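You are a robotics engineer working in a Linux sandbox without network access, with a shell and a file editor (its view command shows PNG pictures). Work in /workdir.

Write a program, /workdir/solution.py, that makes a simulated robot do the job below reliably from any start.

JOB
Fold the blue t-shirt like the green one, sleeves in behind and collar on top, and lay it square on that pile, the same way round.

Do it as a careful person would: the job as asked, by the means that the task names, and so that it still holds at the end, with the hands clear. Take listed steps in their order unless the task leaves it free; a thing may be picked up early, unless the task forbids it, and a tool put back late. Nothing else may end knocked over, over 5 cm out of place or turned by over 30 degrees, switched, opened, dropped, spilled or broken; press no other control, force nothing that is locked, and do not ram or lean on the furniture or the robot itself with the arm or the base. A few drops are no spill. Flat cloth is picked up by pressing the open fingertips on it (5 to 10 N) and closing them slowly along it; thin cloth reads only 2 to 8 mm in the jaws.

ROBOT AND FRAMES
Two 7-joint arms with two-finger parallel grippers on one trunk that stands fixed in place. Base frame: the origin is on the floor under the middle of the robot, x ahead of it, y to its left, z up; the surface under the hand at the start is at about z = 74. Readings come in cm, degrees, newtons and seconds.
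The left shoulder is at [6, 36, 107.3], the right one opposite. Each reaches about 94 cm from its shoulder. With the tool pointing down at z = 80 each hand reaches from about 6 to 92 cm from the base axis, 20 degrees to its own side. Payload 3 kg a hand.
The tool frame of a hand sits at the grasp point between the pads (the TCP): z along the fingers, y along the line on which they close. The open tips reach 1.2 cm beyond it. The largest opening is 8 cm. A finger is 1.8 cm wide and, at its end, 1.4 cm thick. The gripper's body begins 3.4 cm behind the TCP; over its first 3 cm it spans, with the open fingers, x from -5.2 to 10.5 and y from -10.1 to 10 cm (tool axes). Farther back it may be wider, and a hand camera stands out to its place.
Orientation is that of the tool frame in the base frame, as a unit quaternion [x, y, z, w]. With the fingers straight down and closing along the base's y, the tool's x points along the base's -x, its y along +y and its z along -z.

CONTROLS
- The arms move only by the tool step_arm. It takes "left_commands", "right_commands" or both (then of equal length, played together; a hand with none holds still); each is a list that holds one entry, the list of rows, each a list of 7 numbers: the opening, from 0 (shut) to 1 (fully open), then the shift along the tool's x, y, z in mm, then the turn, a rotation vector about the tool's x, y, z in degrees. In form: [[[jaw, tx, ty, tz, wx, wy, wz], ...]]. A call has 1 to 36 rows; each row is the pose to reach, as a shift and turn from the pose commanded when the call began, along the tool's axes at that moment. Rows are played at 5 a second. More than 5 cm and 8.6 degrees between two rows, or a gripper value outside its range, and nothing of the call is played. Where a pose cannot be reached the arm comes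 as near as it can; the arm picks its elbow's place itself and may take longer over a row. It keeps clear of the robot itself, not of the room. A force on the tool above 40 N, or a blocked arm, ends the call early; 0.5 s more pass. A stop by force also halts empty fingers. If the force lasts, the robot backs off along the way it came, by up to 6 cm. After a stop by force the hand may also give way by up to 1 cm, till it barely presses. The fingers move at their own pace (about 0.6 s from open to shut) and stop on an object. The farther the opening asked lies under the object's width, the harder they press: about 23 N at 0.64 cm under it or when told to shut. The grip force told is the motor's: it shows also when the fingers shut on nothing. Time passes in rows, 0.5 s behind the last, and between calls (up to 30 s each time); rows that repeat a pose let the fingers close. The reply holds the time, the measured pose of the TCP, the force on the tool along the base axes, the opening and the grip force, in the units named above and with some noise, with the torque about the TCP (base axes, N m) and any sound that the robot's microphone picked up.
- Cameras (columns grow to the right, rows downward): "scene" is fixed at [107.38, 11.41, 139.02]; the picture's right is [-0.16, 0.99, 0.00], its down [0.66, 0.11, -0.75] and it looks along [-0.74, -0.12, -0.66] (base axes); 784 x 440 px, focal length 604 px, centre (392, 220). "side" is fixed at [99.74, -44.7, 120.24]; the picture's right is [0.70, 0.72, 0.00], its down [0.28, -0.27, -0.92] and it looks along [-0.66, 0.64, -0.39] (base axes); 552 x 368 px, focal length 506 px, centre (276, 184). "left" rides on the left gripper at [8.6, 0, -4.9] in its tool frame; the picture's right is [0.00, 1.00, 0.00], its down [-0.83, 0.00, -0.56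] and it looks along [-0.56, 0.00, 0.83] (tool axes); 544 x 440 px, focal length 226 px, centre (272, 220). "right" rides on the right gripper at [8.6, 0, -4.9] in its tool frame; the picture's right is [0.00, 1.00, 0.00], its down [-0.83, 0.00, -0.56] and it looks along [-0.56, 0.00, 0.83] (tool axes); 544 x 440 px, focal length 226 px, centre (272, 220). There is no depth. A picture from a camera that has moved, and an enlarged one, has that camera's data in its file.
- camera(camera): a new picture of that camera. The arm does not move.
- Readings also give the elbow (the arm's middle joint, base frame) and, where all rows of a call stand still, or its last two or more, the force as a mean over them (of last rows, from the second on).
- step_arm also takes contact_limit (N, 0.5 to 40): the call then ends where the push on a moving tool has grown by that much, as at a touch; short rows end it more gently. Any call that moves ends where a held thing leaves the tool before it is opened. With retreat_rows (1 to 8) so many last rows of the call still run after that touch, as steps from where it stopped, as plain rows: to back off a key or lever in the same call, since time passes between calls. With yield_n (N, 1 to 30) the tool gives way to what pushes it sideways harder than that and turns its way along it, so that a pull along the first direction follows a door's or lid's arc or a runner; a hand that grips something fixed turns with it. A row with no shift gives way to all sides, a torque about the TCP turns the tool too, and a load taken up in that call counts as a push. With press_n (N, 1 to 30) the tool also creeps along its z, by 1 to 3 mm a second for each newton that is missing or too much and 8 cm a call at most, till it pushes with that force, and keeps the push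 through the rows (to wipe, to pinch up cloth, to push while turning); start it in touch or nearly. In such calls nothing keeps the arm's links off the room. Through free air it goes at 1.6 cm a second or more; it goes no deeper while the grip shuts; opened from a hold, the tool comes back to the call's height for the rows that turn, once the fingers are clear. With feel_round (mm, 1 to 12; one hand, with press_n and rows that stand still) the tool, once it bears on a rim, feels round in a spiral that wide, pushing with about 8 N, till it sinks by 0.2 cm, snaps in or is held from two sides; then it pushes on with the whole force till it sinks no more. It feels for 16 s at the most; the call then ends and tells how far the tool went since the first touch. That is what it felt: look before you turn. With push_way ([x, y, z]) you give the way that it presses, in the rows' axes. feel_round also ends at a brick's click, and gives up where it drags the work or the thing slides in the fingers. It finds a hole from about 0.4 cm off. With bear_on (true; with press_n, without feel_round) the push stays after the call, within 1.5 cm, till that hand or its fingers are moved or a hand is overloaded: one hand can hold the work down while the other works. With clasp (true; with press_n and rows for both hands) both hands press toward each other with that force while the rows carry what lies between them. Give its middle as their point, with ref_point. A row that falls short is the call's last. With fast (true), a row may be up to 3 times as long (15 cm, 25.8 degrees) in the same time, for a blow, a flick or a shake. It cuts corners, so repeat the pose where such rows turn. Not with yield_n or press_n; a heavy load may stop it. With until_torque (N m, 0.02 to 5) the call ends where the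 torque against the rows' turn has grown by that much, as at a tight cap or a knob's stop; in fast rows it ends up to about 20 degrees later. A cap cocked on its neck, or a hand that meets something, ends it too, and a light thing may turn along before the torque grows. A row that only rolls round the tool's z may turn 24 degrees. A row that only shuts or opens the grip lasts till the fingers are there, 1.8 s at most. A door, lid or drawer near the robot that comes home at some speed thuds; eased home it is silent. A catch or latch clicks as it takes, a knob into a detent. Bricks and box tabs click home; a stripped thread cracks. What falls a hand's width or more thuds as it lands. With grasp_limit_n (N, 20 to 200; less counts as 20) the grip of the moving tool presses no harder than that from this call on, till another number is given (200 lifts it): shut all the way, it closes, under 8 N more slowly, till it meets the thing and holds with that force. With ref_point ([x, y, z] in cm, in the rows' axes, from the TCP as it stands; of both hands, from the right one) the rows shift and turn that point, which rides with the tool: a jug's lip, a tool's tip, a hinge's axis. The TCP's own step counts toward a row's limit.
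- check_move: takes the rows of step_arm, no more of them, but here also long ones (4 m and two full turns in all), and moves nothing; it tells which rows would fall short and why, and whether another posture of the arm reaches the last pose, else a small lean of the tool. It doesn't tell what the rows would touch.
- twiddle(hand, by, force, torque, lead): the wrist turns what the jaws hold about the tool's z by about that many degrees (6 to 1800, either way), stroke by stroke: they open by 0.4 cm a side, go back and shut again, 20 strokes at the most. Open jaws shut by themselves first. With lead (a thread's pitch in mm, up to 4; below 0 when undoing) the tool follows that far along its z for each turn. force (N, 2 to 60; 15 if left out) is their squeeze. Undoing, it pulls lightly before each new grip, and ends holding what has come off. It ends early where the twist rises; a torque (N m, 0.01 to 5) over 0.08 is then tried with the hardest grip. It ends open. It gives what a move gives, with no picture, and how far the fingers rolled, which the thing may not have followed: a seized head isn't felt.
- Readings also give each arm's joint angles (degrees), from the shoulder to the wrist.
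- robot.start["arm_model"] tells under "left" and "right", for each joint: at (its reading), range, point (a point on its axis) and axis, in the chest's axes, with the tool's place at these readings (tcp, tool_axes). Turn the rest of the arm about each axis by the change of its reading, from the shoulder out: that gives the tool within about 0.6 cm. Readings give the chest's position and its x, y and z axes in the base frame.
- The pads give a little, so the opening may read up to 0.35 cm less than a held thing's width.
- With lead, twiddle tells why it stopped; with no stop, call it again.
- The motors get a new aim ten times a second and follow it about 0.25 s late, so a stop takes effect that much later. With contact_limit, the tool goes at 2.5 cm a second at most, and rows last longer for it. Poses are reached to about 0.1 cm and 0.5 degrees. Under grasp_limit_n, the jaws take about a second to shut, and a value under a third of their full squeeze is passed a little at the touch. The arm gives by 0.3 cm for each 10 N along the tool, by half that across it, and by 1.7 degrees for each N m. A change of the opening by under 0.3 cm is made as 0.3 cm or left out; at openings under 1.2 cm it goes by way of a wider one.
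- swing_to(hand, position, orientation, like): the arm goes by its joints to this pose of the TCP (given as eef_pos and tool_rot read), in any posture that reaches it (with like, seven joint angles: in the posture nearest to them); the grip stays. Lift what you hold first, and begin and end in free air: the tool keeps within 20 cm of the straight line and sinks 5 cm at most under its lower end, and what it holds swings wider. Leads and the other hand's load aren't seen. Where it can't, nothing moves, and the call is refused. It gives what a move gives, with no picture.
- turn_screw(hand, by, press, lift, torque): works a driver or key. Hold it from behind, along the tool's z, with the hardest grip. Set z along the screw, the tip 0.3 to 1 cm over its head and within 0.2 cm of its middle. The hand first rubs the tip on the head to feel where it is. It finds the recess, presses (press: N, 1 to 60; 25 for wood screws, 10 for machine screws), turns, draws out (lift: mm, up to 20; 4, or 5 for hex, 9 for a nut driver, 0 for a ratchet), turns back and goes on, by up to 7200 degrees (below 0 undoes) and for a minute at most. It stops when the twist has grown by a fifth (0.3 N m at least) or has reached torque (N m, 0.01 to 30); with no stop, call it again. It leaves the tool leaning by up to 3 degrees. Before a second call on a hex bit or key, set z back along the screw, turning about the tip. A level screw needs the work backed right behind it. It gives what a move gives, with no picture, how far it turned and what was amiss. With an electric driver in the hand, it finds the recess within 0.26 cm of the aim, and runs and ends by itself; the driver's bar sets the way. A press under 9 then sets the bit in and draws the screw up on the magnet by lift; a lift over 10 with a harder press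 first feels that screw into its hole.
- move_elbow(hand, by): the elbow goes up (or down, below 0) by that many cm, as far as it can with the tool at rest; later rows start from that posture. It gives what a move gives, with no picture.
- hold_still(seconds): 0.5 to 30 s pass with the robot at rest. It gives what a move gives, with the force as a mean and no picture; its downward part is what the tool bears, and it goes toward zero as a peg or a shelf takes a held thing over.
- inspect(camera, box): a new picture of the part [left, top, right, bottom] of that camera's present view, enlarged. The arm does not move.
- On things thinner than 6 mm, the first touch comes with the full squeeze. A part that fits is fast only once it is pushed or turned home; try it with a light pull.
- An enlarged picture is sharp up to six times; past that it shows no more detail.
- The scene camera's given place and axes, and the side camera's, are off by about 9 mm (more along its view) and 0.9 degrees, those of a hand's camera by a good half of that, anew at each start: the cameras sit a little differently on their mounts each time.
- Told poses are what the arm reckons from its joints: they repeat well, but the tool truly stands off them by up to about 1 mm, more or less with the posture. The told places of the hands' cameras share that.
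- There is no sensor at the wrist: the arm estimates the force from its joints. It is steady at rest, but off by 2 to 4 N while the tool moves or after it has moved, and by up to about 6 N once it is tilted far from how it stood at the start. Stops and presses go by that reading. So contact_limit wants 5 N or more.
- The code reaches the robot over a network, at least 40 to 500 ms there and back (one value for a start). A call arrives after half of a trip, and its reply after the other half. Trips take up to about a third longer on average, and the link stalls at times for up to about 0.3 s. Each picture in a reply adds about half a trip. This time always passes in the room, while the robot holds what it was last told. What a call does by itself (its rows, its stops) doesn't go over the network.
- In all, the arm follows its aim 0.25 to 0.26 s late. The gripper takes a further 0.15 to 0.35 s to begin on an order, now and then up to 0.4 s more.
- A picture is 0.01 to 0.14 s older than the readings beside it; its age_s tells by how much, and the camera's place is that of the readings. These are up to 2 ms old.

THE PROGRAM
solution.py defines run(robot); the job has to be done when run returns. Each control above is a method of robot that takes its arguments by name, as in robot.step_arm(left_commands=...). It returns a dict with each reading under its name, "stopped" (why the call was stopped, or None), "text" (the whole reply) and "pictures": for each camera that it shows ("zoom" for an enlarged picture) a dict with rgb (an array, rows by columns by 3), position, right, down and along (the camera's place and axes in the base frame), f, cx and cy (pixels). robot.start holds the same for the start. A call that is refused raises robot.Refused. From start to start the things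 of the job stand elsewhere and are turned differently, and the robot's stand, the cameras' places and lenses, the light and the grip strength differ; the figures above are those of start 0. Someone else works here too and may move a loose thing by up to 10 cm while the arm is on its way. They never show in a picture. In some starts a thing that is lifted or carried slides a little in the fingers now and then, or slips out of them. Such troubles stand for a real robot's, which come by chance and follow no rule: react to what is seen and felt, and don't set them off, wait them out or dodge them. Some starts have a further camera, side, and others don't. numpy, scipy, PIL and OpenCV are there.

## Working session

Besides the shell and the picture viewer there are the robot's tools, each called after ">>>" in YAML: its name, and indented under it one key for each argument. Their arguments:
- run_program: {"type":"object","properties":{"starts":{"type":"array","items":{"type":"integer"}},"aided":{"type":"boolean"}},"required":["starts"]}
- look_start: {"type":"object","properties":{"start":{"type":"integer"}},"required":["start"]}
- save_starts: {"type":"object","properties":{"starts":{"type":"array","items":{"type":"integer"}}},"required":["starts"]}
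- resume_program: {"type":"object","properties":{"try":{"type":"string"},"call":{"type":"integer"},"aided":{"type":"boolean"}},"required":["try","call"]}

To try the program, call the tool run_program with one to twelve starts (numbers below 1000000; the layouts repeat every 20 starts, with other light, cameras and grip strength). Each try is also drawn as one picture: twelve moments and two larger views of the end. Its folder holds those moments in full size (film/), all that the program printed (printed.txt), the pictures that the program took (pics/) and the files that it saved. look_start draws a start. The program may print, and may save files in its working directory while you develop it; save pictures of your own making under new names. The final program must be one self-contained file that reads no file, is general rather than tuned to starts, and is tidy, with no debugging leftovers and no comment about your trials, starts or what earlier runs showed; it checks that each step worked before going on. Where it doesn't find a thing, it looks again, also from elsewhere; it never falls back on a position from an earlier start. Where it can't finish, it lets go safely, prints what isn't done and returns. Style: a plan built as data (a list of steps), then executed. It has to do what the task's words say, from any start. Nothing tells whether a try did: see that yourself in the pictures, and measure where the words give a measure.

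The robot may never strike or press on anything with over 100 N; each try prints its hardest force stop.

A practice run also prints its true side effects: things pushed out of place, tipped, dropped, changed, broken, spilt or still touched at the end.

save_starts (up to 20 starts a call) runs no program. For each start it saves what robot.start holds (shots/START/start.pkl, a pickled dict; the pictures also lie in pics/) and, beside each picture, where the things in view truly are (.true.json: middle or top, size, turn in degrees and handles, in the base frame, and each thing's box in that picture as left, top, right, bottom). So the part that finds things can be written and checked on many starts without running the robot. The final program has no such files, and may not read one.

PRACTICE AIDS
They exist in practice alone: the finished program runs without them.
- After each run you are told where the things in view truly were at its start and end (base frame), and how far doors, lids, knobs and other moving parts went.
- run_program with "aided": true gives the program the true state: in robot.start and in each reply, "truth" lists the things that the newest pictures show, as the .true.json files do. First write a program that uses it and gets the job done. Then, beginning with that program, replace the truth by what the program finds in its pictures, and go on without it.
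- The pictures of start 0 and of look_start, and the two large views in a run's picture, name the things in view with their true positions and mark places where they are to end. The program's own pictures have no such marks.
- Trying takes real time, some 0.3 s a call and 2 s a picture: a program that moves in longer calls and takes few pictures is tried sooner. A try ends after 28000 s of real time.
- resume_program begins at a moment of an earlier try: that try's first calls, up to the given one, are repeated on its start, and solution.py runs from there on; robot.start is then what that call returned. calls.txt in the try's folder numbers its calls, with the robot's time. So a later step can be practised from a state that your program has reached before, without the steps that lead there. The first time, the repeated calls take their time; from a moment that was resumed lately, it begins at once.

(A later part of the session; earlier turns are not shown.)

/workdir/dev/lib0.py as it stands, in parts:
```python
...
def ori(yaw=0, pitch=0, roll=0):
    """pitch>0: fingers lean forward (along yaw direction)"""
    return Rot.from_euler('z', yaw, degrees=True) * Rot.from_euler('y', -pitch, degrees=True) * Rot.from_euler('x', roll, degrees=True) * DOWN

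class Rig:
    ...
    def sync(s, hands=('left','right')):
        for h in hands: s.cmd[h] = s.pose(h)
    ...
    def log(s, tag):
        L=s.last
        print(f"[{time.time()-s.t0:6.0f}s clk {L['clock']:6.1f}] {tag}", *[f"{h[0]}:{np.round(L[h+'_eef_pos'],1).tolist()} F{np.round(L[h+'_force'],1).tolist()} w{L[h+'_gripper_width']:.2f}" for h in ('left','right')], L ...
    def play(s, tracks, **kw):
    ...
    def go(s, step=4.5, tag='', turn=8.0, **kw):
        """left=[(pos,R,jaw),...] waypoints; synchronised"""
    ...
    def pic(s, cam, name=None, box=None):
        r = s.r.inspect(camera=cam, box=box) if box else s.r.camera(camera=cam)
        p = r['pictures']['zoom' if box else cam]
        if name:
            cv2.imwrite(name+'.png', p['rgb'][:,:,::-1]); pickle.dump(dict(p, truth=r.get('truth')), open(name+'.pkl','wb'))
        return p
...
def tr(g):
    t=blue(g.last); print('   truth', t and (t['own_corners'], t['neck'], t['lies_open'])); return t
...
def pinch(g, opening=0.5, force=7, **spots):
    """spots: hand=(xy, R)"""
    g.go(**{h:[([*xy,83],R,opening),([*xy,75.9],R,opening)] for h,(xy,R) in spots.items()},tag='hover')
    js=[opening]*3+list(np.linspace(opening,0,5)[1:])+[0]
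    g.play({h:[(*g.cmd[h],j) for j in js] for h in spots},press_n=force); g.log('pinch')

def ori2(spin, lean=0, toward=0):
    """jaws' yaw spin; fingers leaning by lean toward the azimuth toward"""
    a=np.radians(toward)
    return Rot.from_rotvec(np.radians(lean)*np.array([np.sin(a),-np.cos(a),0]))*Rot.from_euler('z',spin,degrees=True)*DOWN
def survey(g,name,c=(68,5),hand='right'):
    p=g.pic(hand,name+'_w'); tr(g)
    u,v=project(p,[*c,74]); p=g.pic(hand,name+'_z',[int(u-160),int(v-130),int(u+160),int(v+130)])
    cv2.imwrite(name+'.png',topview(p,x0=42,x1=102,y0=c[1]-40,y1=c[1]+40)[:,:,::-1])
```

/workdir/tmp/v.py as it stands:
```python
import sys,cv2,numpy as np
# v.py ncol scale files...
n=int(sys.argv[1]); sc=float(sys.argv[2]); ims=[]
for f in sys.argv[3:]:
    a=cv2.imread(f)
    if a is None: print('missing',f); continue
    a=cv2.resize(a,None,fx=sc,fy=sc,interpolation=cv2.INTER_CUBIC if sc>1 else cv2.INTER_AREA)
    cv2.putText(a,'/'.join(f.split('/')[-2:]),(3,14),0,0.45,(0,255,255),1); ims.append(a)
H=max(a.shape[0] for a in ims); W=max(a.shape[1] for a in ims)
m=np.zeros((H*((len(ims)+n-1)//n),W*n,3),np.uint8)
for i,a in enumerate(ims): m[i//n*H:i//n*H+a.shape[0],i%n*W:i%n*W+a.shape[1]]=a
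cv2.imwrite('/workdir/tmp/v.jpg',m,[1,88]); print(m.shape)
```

View /workdir/tmp/v.jpg

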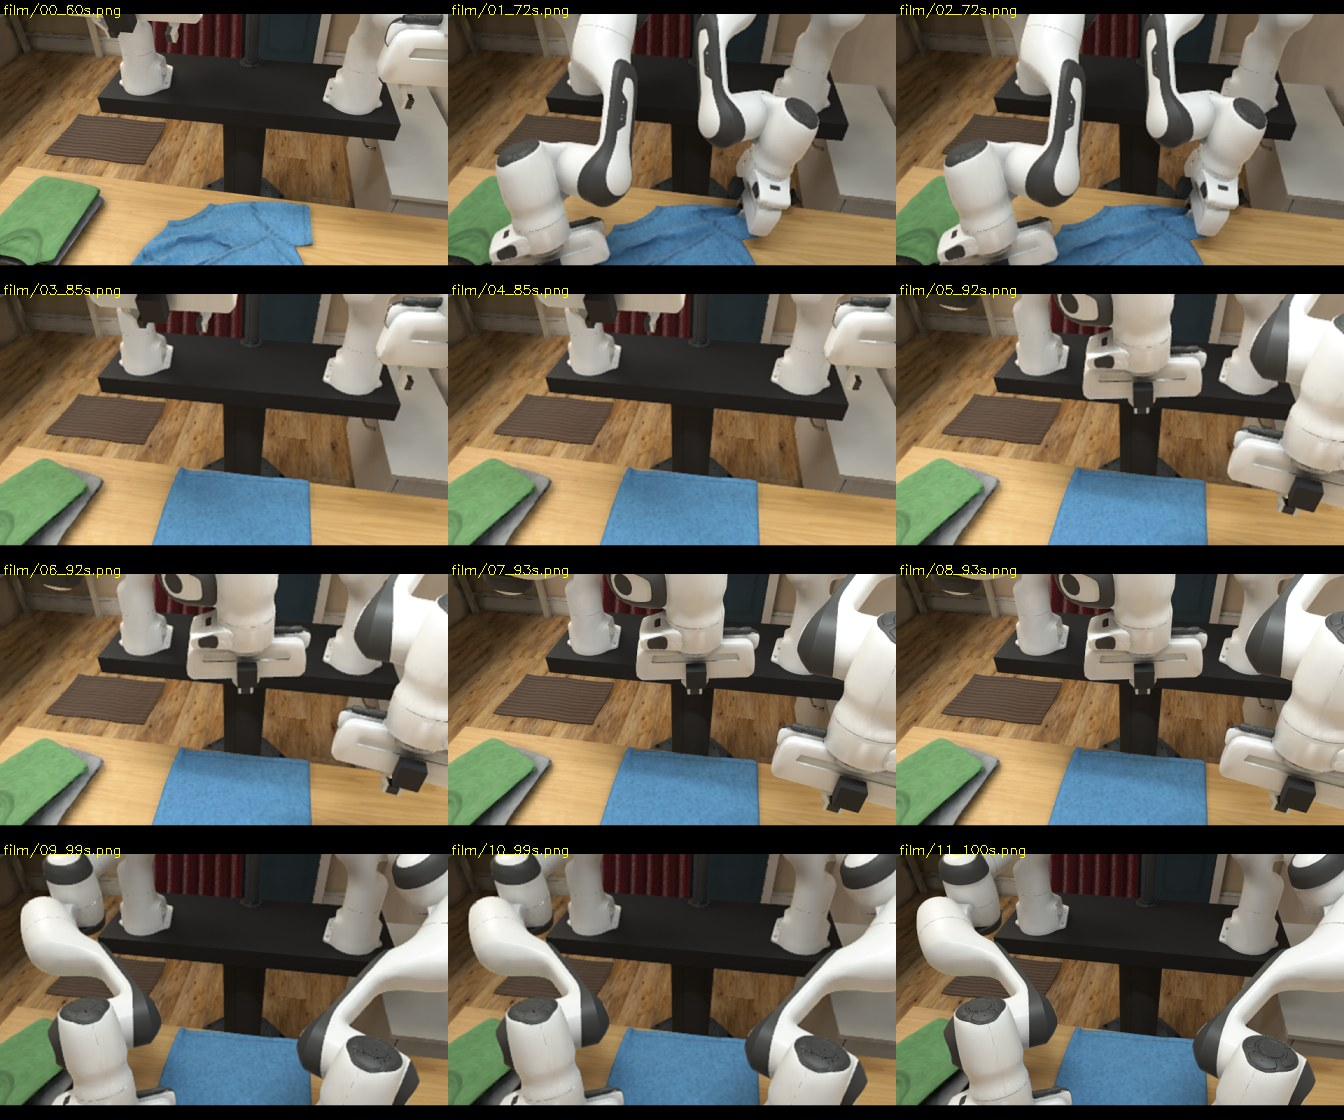

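```bash
cd /workdir; python3 - <<'E'
s=open('dev/lib0.py').read()
s=s.replace("""w{L[h+'_gripper_width']:.2f}" for h""","""w{L[h+'_gripper_width']:.2f} q{np.round(L[h+'_joint angles']).astype(int).tolist()}".replace(' ','') for h""")
s=s.replace("[int(u-160),int(v-130),int(u+160),int(v+130)]","[max(0,int(u-160)),max(0,int(v-130)),min(544,int(u+160)),min(440,int(v+130))]")
s+='''
SH={'left':np.array([6,36.]),'right':np.array([6,-36.])}
def azi(h,p): d=np.array(p[:2],float)-SH[h]; return np.degrees(np.arctan2(d[1],d[0]))
def P(h,p,lean=0,spin=None,jaw=None):
    a=azi(h,p); return (np.array(p,float),ori2(a if spin is None else spin,lean,a),jaw)
def Lp(*a,**k): return P('left',*a,**k)
def Rp(*a,**k): return P('right',*a,**k)
def swing(g,h,w):
    a=azi(h,w[0])*(-1 if h=='left' else 1)
    g.last=g.r.swing_to(hand=h,position=list(map(float,w[0])),orientation=list(map(float,w[1].as_quat())),like=[a,10,0,100,0,90,0]); g.sync([h]); g.log('swing')
'''
open('dev/lib0.py','w').write(s)
E
cat > dev/e6.py <<'E'
def run(robot):
    g=Rig(robot)
    swing(g,'right',Rp([54,0,100])); swing(g,'left',Lp([70,30,100]))
    pinch(g,opening=0.4,left=((82.0,26.5),Lp((82,26.5),12)[1]),right=((54,19),Rp((54,19),10)[1]))
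    tr(g)
    h=15.2; y=8
    g.go(left=[([81.5,26,90],),Lp([72,y+h*0.9,118],25),Lp([46,y+h,122],25)],right=[([54,19,90],),Rp([58,y-h*0.8,118],25),Rp([46,y-h,122],25)],tag='stretch')
    g.pic('scene','h1'); tr(g)
    g.go(left=[Lp([44,y+h,84],10),Lp([84,y+h,80],20),Lp([84,y+h,77],20),(None,None,0.5),Lp([60,35,110],0)],right=[Rp([44,y-h,84],10),Rp([84,y-h,80],20),Rp([84,y-h,77],20),(None,None,0.5),([58,-5,115],ori(0,-15),1)],tag='lay')
    survey(g,'top')
    g.log('end')
E
cat dev/lib0.py dev/e6.py > solution.py
```

```text
(no output)
```

>>> resume_program:
  try: "006_start0"
  call: 35
  aided: true

```text
start 0: the program ran to its end; ended at 116 s after 9 calls; force stops 0; side effects: none; picture: runs/008_start0/film.png
truly, at the start (base frame, cm): blue t-shirt middle [68.2, 2.8, 76.6], its own corners (two of the hem, then the upper outer ends) [[70.1, 2.5, 74.1], [65.6, 7.4, 74.1], [62.8, 10.6, 74.5], [76.1, -3.2, 74.1]], the middle of its top edge [66.0, 14.0, 74.1], 24% lying open; folded green t-shirt middle [67.4, -37.0, 77.1], turned -96.0 degrees; folded grey t-shirt middle [68.4, -37.3, 75.0], turned -99.0 degrees
truly, at the end (base frame, cm): blue t-shirt middle [68.3, 10.6, 74.5], its own corners (two of the hem, then the upper outer ends) [[82.3, -8.9, 74.5], [55.9, -7.7, 74.2], [49.0, 18.7, 67.7], [83.4, 24.0, 76.3]], the middle of its top edge [66.2, 17.7, 74.2], 73% lying open; tub middle [85.0, 45.5, 76.5], turned -90.0 degrees
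[     3s clk   89.9] swing l:[60.0,34.9,109.7]F[-0.1,-0.9,-0.2]w8.01q[128,4,-128,117,3,65,-1] r:[54.1,-0.0,100.0]F[-2.1,1.8,2.2]w8.01q[70,16,-35,112,11,55,-7] 
[     6s clk   93.9] swing l:[70.0,30.0,100.0]F[1.1,-0.7,0.7]w8.01q[31,22,-28,102,12,59,-8] r:[54.1,0.0,100.0]F[-2.6,1.1,0.3]w8.01q[70,16,-35,112,10,55,-7] 
[    10s clk   96.6] hover l:[81.9,26.5,75.9]F[-0.4,-1.2,0.7]w3.16q[20,61,-16,77,23,34,-12] r:[53.8,19.1,75.9]F[0.5,1.4,0.5]w3.20q[64,55,-17,87,25,31,-14] 
[    23s clk   99.5] pinch l:[82.2,26.5,75.7]F[-0.1,0.8,5.4]w0.31q[20,61,-16,76,23,33,-12] r:[54.0,19.2,75.6]F[-1.0,0.1,6.3]w0.19q[63,56,-16,87,25,30,-14] 
   truth ([[52.6, 20.7, 74.2], [52.2, -9.1, 75.3], [84.4, -15.3, 75.3], [81.5, 27.4, 74.2]], [76.8, 5.9, 74.6], 0.76)
[    48s clk  105.4] stretch l:[46.1,23.4,121.8]F[0.0,-0.4,-0.8]w0.29q[20,-40,-2,142,-1,53,1] r:[46.3,-6.9,121.7]F[-1.4,1.5,-0.1]w0.19q[68,-29,-27,131,-19,52,14] 
   truth ([[44.0, -7.4, 118.5], [43.9, -9.1, 92.3], [54.3, 14.2, 78.5], [46.1, 24.2, 119.6]], [52.4, 13.9, 101.2], 0.21)
[    85s clk  114.5] lay l:[60.2,35.1,109.6]F[1.2,-0.1,0.7]w4.00q[11,-2,-10,117,0,65,0] r:[58.3,-4.9,114.6]F[-2.3,1.8,1.8]w8.01q[57,22,-36,80,18,96,21] 
   truth ([[82.3, -8.9, 74.5], [55.9, -7.7, 74.2], [49.0, 18.7, 67.7], [83.4, 24.0, 76.3]], [66.2, 17.7, 74.2], 0.73)
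[    88s clk  114.5] end l:[60.2,35.1,109.6]F[1.2,-0.1,0.7]w4.00q[11,-2,-10,117,0,65,0] r:[58.3,-4.9,114.6]F[-2.3,1.8,1.8]w8.01q[57,22,-36,80,18,96,21]
```

```bash
cd /workdir; cd runs/008_start0; python3 /workdir/tmp/v.py 2 0.9  h1.png top.png
```

```text
(432, 1412, 3)
```

View /workdir/tmp/v.jpg

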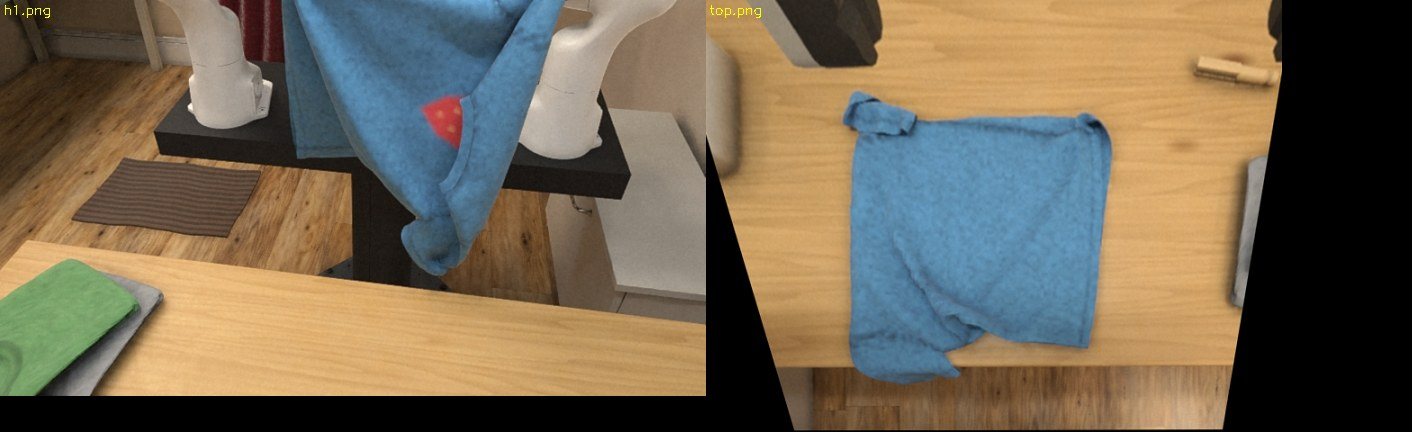

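```bash
cd /workdir; cat > dev/e7.py <<'E'
def run(robot):
    g=Rig(robot)
    swing(g,'right',Rp([54,-10,100])); swing(g,'left',Lp([58,25,100]))
    pinch(g,opening=0.4,left=((54,19.2),ori(0)),right=((54.7,-7.8),ori(0)))
    tr(g)
    h=13.2; y=5
    g.go(left=[([54,19.2,90],),Lp([66,y+h,122],35,0),Lp([88,y+h,122],60,0)],right=[([54.7,-7.8,90],),Rp([66,y-h,122],35,0),Rp([88,y-h,122],60,0)],tag='lift')
    g.pic('scene','h1'); tr(g)
    g.go(left=[Lp([91,y+h,117],65,0),Lp([52,y+h,77],0,0),(None,None,0.5),Lp([60,35,110],0)],right=[Rp([91,y-h,117],65,0),Rp([52,y-h,77],0,0),(None,None,0.5),([62,-5,112],ori(0,-5),1)],tag='lay')
    survey(g,'top')
    g.log('end')
E
cat dev/lib0.py dev/e7.py > solution.py
```

```text
(no output)
```

>>> resume_program:
  try: "006_start0"
  call: 35
  aided: true

```text
start 0: the program ran to its end; ended at 115 s after 9 calls; force stops 0; side effects: none; picture: runs/009_start0/film.png
truly, at the start (base frame, cm): blue t-shirt middle [68.2, 2.8, 76.6], its own corners (two of the hem, then the upper outer ends) [[70.1, 2.5, 74.1], [65.6, 7.4, 74.1], [62.8, 10.6, 74.5], [76.1, -3.2, 74.1]], the middle of its top edge [66.0, 14.0, 74.1], 24% lying open; folded green t-shirt middle [67.4, -37.0, 77.1], turned -96.0 degrees; folded grey t-shirt middle [68.4, -37.3, 75.0], turned -99.0 degrees
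truly, at the end (base frame, cm): blue t-shirt middle [71.8, 4.5, 74.5], its own corners (two of the hem, then the upper outer ends) [[49.1, 20.1, 73.3], [49.8, -10.5, 75.1], [78.9, -10.8, 74.1], [80.7, 17.3, 74.1]], the middle of its top edge [91.8, 3.9, 74.2], 89% lying open; tub middle [85.0, 45.5, 76.5], turned -90.0 degrees
[     4s clk   91.1] swing l:[60.0,34.9,109.6]F[-0.1,0.0,-0.6]w8.01q[128,4,-128,117,3,65,-1] r:[54.0,-10.0,100.0]F[-0.4,1.9,1.5]w8.01q[30,4,-2,124,0,51,0] 
[     8s clk   95.9] swing l:[58.1,25.0,100.0]F[-0.9,0.7,0.2]w8.01q[27,2,-16,127,1,51,-1] r:[54.0,-10.0,100.0]F[0.5,0.9,0.9]w8.01q[30,4,-2,124,0,51,0] 
[    11s clk   98.2] hover l:[54.0,19.2,75.9]F[-0.5,-0.5,0.2]w3.25q[28,30,-7,133,10,17,12] r:[54.7,-7.8,75.9]F[0.3,1.2,0.6]w3.20q[33,35,-2,122,3,23,28] 
[    30s clk  101.9] pinch l:[54.1,19.2,75.4]F[0.0,-1.9,7.8]w0.26q[27,30,-6,133,11,17,11] r:[54.7,-7.8,75.5]F[-3.5,2.3,6.5]w0.26q[32,35,-2,122,3,23,28] 
   truth ([[51.8, 20.2, 74.5], [53.3, -8.7, 74.9], [84.8, -15.9, 75.3], [81.5, 28.7, 75.3]], [77.1, 5.1, 74.6], 0.75)
[    52s clk  106.4] lift l:[88.0,18.1,121.7]F[-0.7,-0.8,-2.0]w0.26q[21,30,-10,81,13,9,4] r:[87.8,-8.3,121.8]F[-0.8,2.0,-0.7]w0.24q[22,35,-4,73,4,12,16] 
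   truth ([[87.8, 18.7, 119.0], [88.5, -8.5, 119.0], [90.7, -12.3, 91.9], [90.8, 18.3, 90.6]], [96.2, 2.8, 84.5], 0.23)
[    78s clk  113.5] lay l:[59.9,34.9,109.8]F[0.0,-0.1,0.6]w3.94q[24,-3,-22,117,-2,65,2] r:[61.9,-5.1,111.7]F[-0.6,2.0,-0.2]w8.01q[35,18,-8,87,5,80,26] 
   truth ([[49.1, 20.1, 73.3], [49.8, -10.5, 75.1], [78.9, -10.8, 74.1], [80.7, 17.3, 74.1]], [91.8, 3.9, 74.2], 0.89)
[    80s clk  113.5] end l:[59.9,34.9,109.8]F[0.0,-0.1,0.6]w3.94q[24,-3,-22,117,-2,65,2] r:[61.9,-5.1,111.7]F[-0.6,2.0,-0.2]w8.01q[35,18,-8,87,5,80,26]
```

```bash
cd /workdir; cd runs/009_start0; python3 /workdir/tmp/v.py 2 0.9  h1.png top.png
```

```text
(432, 1412, 3)
```

View /workdir/tmp/v.jpg

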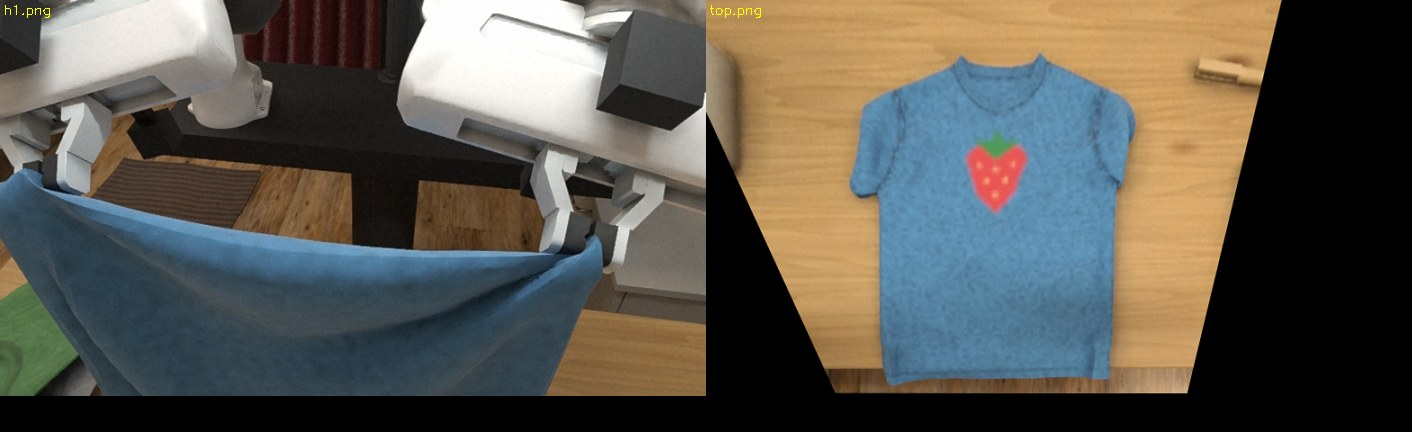

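```bash
cd /workdir; cat > dev/e8.py <<'E'
def tuck(g,far,near,xf,xn,yf,s,name):
    # s=+1: left flap
    pinch(g,opening=0.4,**{far:((xf,yf),P(far,(xf,yf),20)[1]),near:((xn,yf),ori(0))})
    tr(g)
    H=13
    def way(h,x,lean0,lean1,spin):
        return [P(h,[x,yf-s*2,75.5+5],lean0,spin),P(h,[x,yf-s*H,75.5+H],lean1,spin)],[P(h,[x,yf-s*2,77.5],lean0,spin),P(h,[x,yf+s*1,76.2],lean0,spin),(None,None,0.4),([x,yf+s*1,84],)]
    a=way(far,xf,20,45,None); b=way(near,xn-0.5,0,0,0)
    g.go(**{far:a[0],near:b[0]},step=3,tag='lift')
    g.pic('side',name+'_side'); g.pic('scene',name+'_scene')
    g.go(**{far:a[1],near:b[1]},step=3,tag='lay')
    g.go(left=[Lp([60,35,105],0)],right=[([62,-5,112],ori(0,-5),1)],tag='away')
    survey(g,name)
def run(robot):
    g=Rig(robot)
    tuck(g,'left','right',86.5,53,14.0,1,'t1')
    g.go(left=[Lp([50,20,100],0)],right=[Rp([75,-20,100],10)])
    tuck(g,'right','left',84.5,53,-5.0,-1,'t2')
    g.log('end')
E
cat dev/lib0.py dev/e8.py > solution.py; tail -1 runs/009_start0/calls.txt
```

```text
44 114.5 s inspect
```

>>> resume_program:
  try: "009_start0"
  call: 44
  aided: true

```text
start 0: the program ran to its end; ended at 164 s after 19 calls; force stops 0; side effects: none; picture: runs/010_start0/film.png
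truly, at the start (base frame, cm): blue t-shirt middle [68.2, 2.8, 76.6], its own corners (two of the hem, then the upper outer ends) [[70.1, 2.5, 74.1], [65.6, 7.4, 74.1], [62.8, 10.6, 74.5], [76.1, -3.2, 74.1]], the middle of its top edge [66.0, 14.0, 74.1], 24% lying open; folded green t-shirt middle [67.4, -37.0, 77.1], turned -96.0 degrees; folded grey t-shirt middle [68.4, -37.3, 75.0], turned -99.0 degrees
truly, at the end (base frame, cm): blue t-shirt middle [71.9, 4.0, 74.6], its own corners (two of the hem, then the upper outer ends) [[48.9, 9.6, 73.5], [50.1, -9.3, 75.2], [79.0, -10.6, 74.1], [81.8, 6.4, 74.1]], the middle of its top edge [91.6, 6.5, 74.2], 71% lying open; tub middle [85.0, 45.5, 76.5], turned -90.0 degrees
,53,-36,37,14] r:[53.0,14.0,76.0]F[-2.6,2.1,1.8]w3.20q[50,50,-3,92,4,39,44] 
[    43s clk  128.9] pinch l:[86.9,13.7,75.6]F[0.8,-0.1,7.8]w0.65q[2,78,26,50,-35,37,13] r:[53.1,14.1,75.5]F[-0.2,0.0,7.0]w0.27q[50,50,-4,91,4,39,44] 
   truth ([[49.0, 18.8, 73.4], [49.3, -9.3, 75.1], [78.8, -10.7, 74.1], [80.8, 17.2, 74.1]], [91.9, 4.5, 74.2], 0.86)
[    54s clk  131.3] lift l:[86.4,1.1,87.9]F[-1.1,-1.3,-2.5]w0.32q[10,66,18,63,-44,11,28] r:[52.5,0.9,88.2]F[1.2,2.8,-1.0]w0.27q[44,23,-6,118,3,39,36] 
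[    80s clk  136.7] lay l:[86.4,15.0,83.4]F[0.2,-0.8,-0.4]w3.23q[-2,65,26,62,-34,39,15] r:[52.4,14.9,83.7]F[0.8,1.9,-1.0]w3.16q[50,41,-3,94,3,45,46] 
[    82s clk  139.4] away l:[60.0,35.0,104.6]F[1.5,-1.3,-0.6]w3.23q[-38,0,39,123,0,57,0] r:[62.0,-5.1,111.6]F[-1.9,0.9,-0.9]w8.01q[34,18,-7,87,5,80,26] 
   truth ([[48.9, 9.6, 73.5], [50.0, -8.7, 75.1], [79.0, -10.7, 74.1], [81.8, 6.4, 74.1]], [91.6, 6.5, 74.2], 0.71)
[    87s clk  142.8]  l:[49.9,20.1,99.5]F[0.9,0.3,0.5]w3.23q[-29,-12,49,140,11,49,-8] r:[75.0,-20.1,99.7]F[-3.0,2.8,1.6]w8.01q[23,27,-12,95,8,48,-5] 
[    89s clk  146.3] hover l:[52.4,-1.4,84.8]F[0.9,-1.3,-0.7]w3.23q[1,34,39,115,-32,42,57] r:[84.4,-5.0,82.7]F[-1.4,0.3,-0.2]w3.20q[13,67,15,56,-19,39,8]  left hand out of reach, approached as far as the arm can: row 7 (row 7: the arm would meet the other arm; short by 4.2 cm and 3.0 degrees)
[    92s clk  149.2] pinch l:[52.5,-1.4,83.2]F[-0.6,-0.1,-1.0]w0.00q[2,36,37,115,-34,40,58] r:[84.8,-4.9,81.4]F[-1.0,3.3,0.4]w0.00q[14,70,15,52,-19,40,7] 
   truth ([[48.9, 9.6, 73.5], [50.0, -8.7, 75.1], [79.0, -10.7, 74.1], [81.8, 6.4, 74.1]], [91.6, 6.5, 74.2], 0.71)
[    96s clk  152.8] lift l:[52.4,6.5,87.3]F[0.0,-0.3,-0.8]w0.00q[-9,24,41,126,-26,38,50] r:[84.6,7.9,88.5]F[-0.5,1.1,0.4]w0.00q[17,72,21,51,-40,16,21]  left hand out of reach, approached as far as the arm can: row 7 (row 7: the arm would meet the other arm; short by 1.9 cm and 0.0 degrees)
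[   107s clk  158.7] lay l:[52.5,-6.0,84.0]F[0.8,-0.8,0.6]w3.20q[8,39,36,108,-32,44,63] r:[84.5,-6.0,83.9]F[0.4,2.3,1.1]w3.20q[6,67,27,58,-33,41,14] 
[   110s clk  162.6] away l:[60.0,34.9,105.0]F[-0.3,-0.8,-0.3]w3.20q[-37,0,38,122,0,58,0] r:[62.1,-5.0,112.0]F[-0.3,2.1,1.6]w8.01q[-2,22,37,86,-10,81,36] 
   truth ([[48.9, 9.6, 73.5], [50.1, -9.3, 75.2], [79.0, -10.6, 74.1], [81.8, 6.4, 74.1]], [91.6, 6.5, 74.2], 0.71)
[   112s clk  162.6] end l:[60.0,34.9,105.0]F[-0.3,-0.8,-0.3]w3.20q[-37,0,38,122,0,58,0] r:[62.1,-5.0,112.0]F[-0.3,2.1,1.6]w8.01q[-2,22,37,86,-10,81,36]
```

```bash
cd /workdir; cd runs/010_start0; python3 /workdir/tmp/v.py 3 0.8  t1_side.png t1_scene.png t1.png t2_side.png t2_scene.png t2.png
```

```text
(768, 1881, 3)
```

View /workdir/tmp/v.jpg

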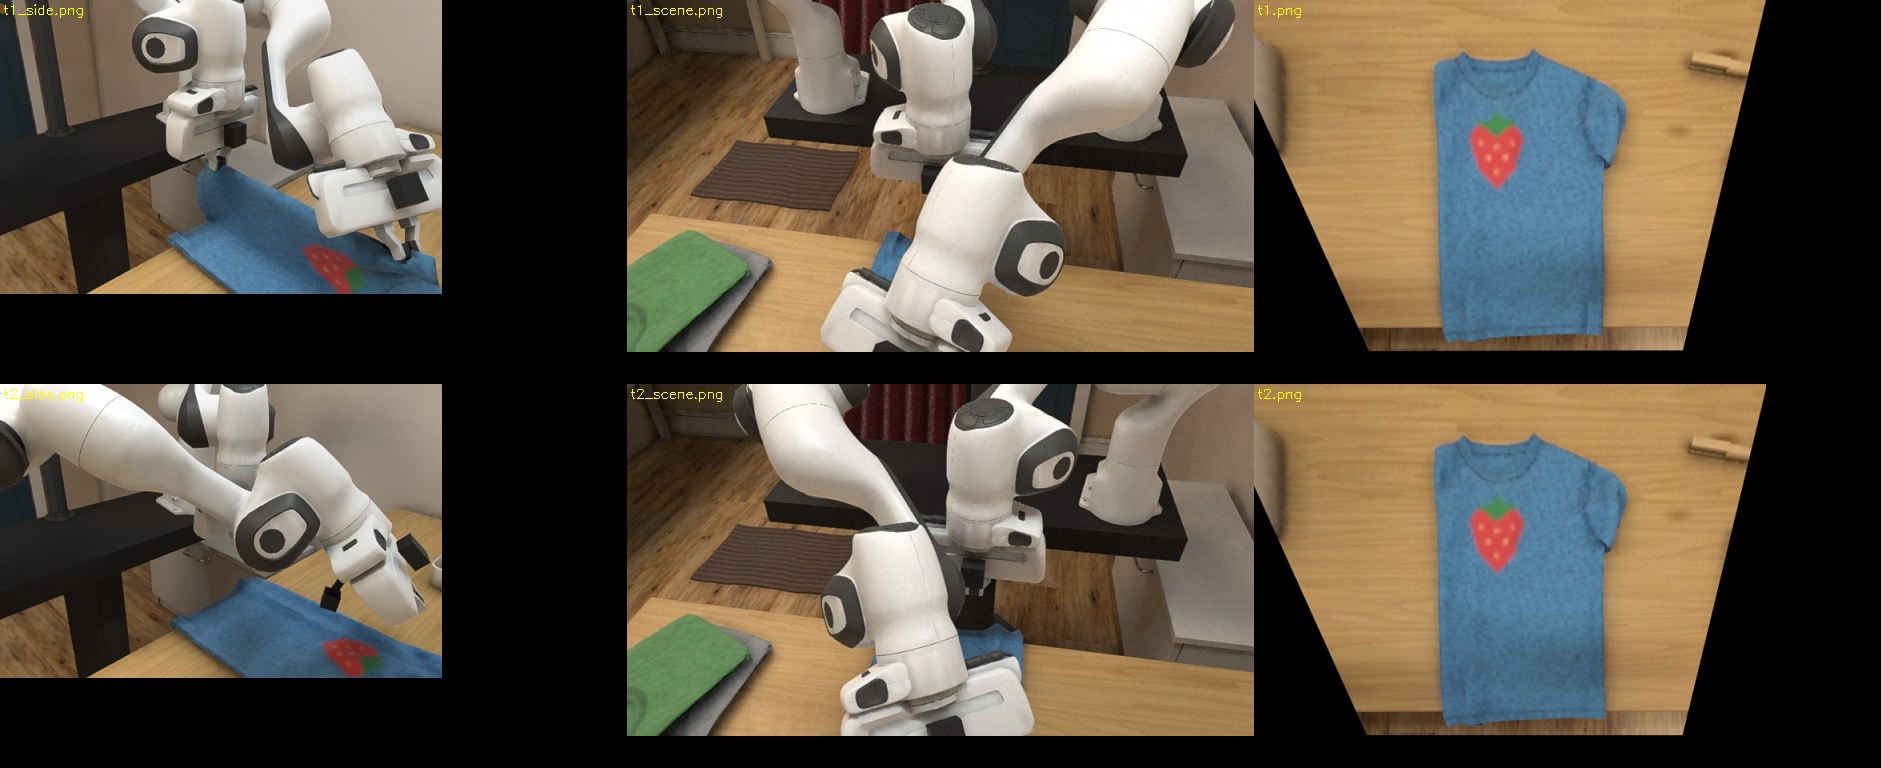

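```bash
cd /workdir; cat >> dev/lib0.py <<'E'
def check(g,**ways):
    args={}
    for h,w in ways.items():
        p0,R0=g.cmd[h]
        args[h+'_commands']=[[[0.5,*map(float,R0.inv().apply(np.array(p)-p0)*10),*map(float,(R0.inv()*R).as_rotvec(degrees=True))] for p,R,*_ in w]]
    return g.r.check_move(**args)
E
cat > dev/e9.py <<'E'
def run(robot):
    g=Rig(robot)
    first=True
    for far,near,s in (('left','right',1),('right','left',-1)):
        swing(g,near,P(near,[48,-s*15,100],0,0)); swing(g,far,P(far,[75,s*25,100],10))
        for xn in (53,58):
          for y in (0,5,10,15,20,25):
            yf=s*y; xf=6+np.sqrt(84.8**2-(36-y)**2); out=[]
            az=azi(near,(xn,yf))
            for nm,R in (('v',ori(0)),('p20',ori(0,20)),('r20',ori(az,20)),('h20',ori(az/2,20)),('x',ori(s*90,0)),('x20',ori(s*90,20))):
                r=check(g,**{far:[P(far,[xf,yf,84],20),P(far,[xf,yf,75.5],20)],near:[([xn,yf,84],R),([xn,yf,75.5],R)]})
                if first: print(r.keys(), r['text']); first=False
                t=r['text']
                out.append(nm+':'+('MEET' if 'meet' in t else 'short' if 'short' in t else 'ok'))
            print(far,xn,y,round(xf,1),out)
    print(t)
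    g.log('end')
E
cat dev/lib0.py dev/e9.py > solution.py; tail -20 runs/010_start0/calls.txt
```

```text
44 114.5 s inspect
45 120.5 s step_arm
46 128.9 s step_arm
47 131.3 s step_arm
48 131.7 s camera
49 132.3 s camera
50 136.7 s step_arm
51 139.4 s step_arm
52 139.8 s camera
53 140.4 s inspect
54 142.8 s step_arm
55 146.3 s step_arm
56 149.2 s step_arm
57 152.8 s step_arm
58 153.4 s camera
59 154.0 s camera
60 158.7 s step_arm
61 162.6 s step_arm
62 163.0 s camera
63 163.6 s inspect
```

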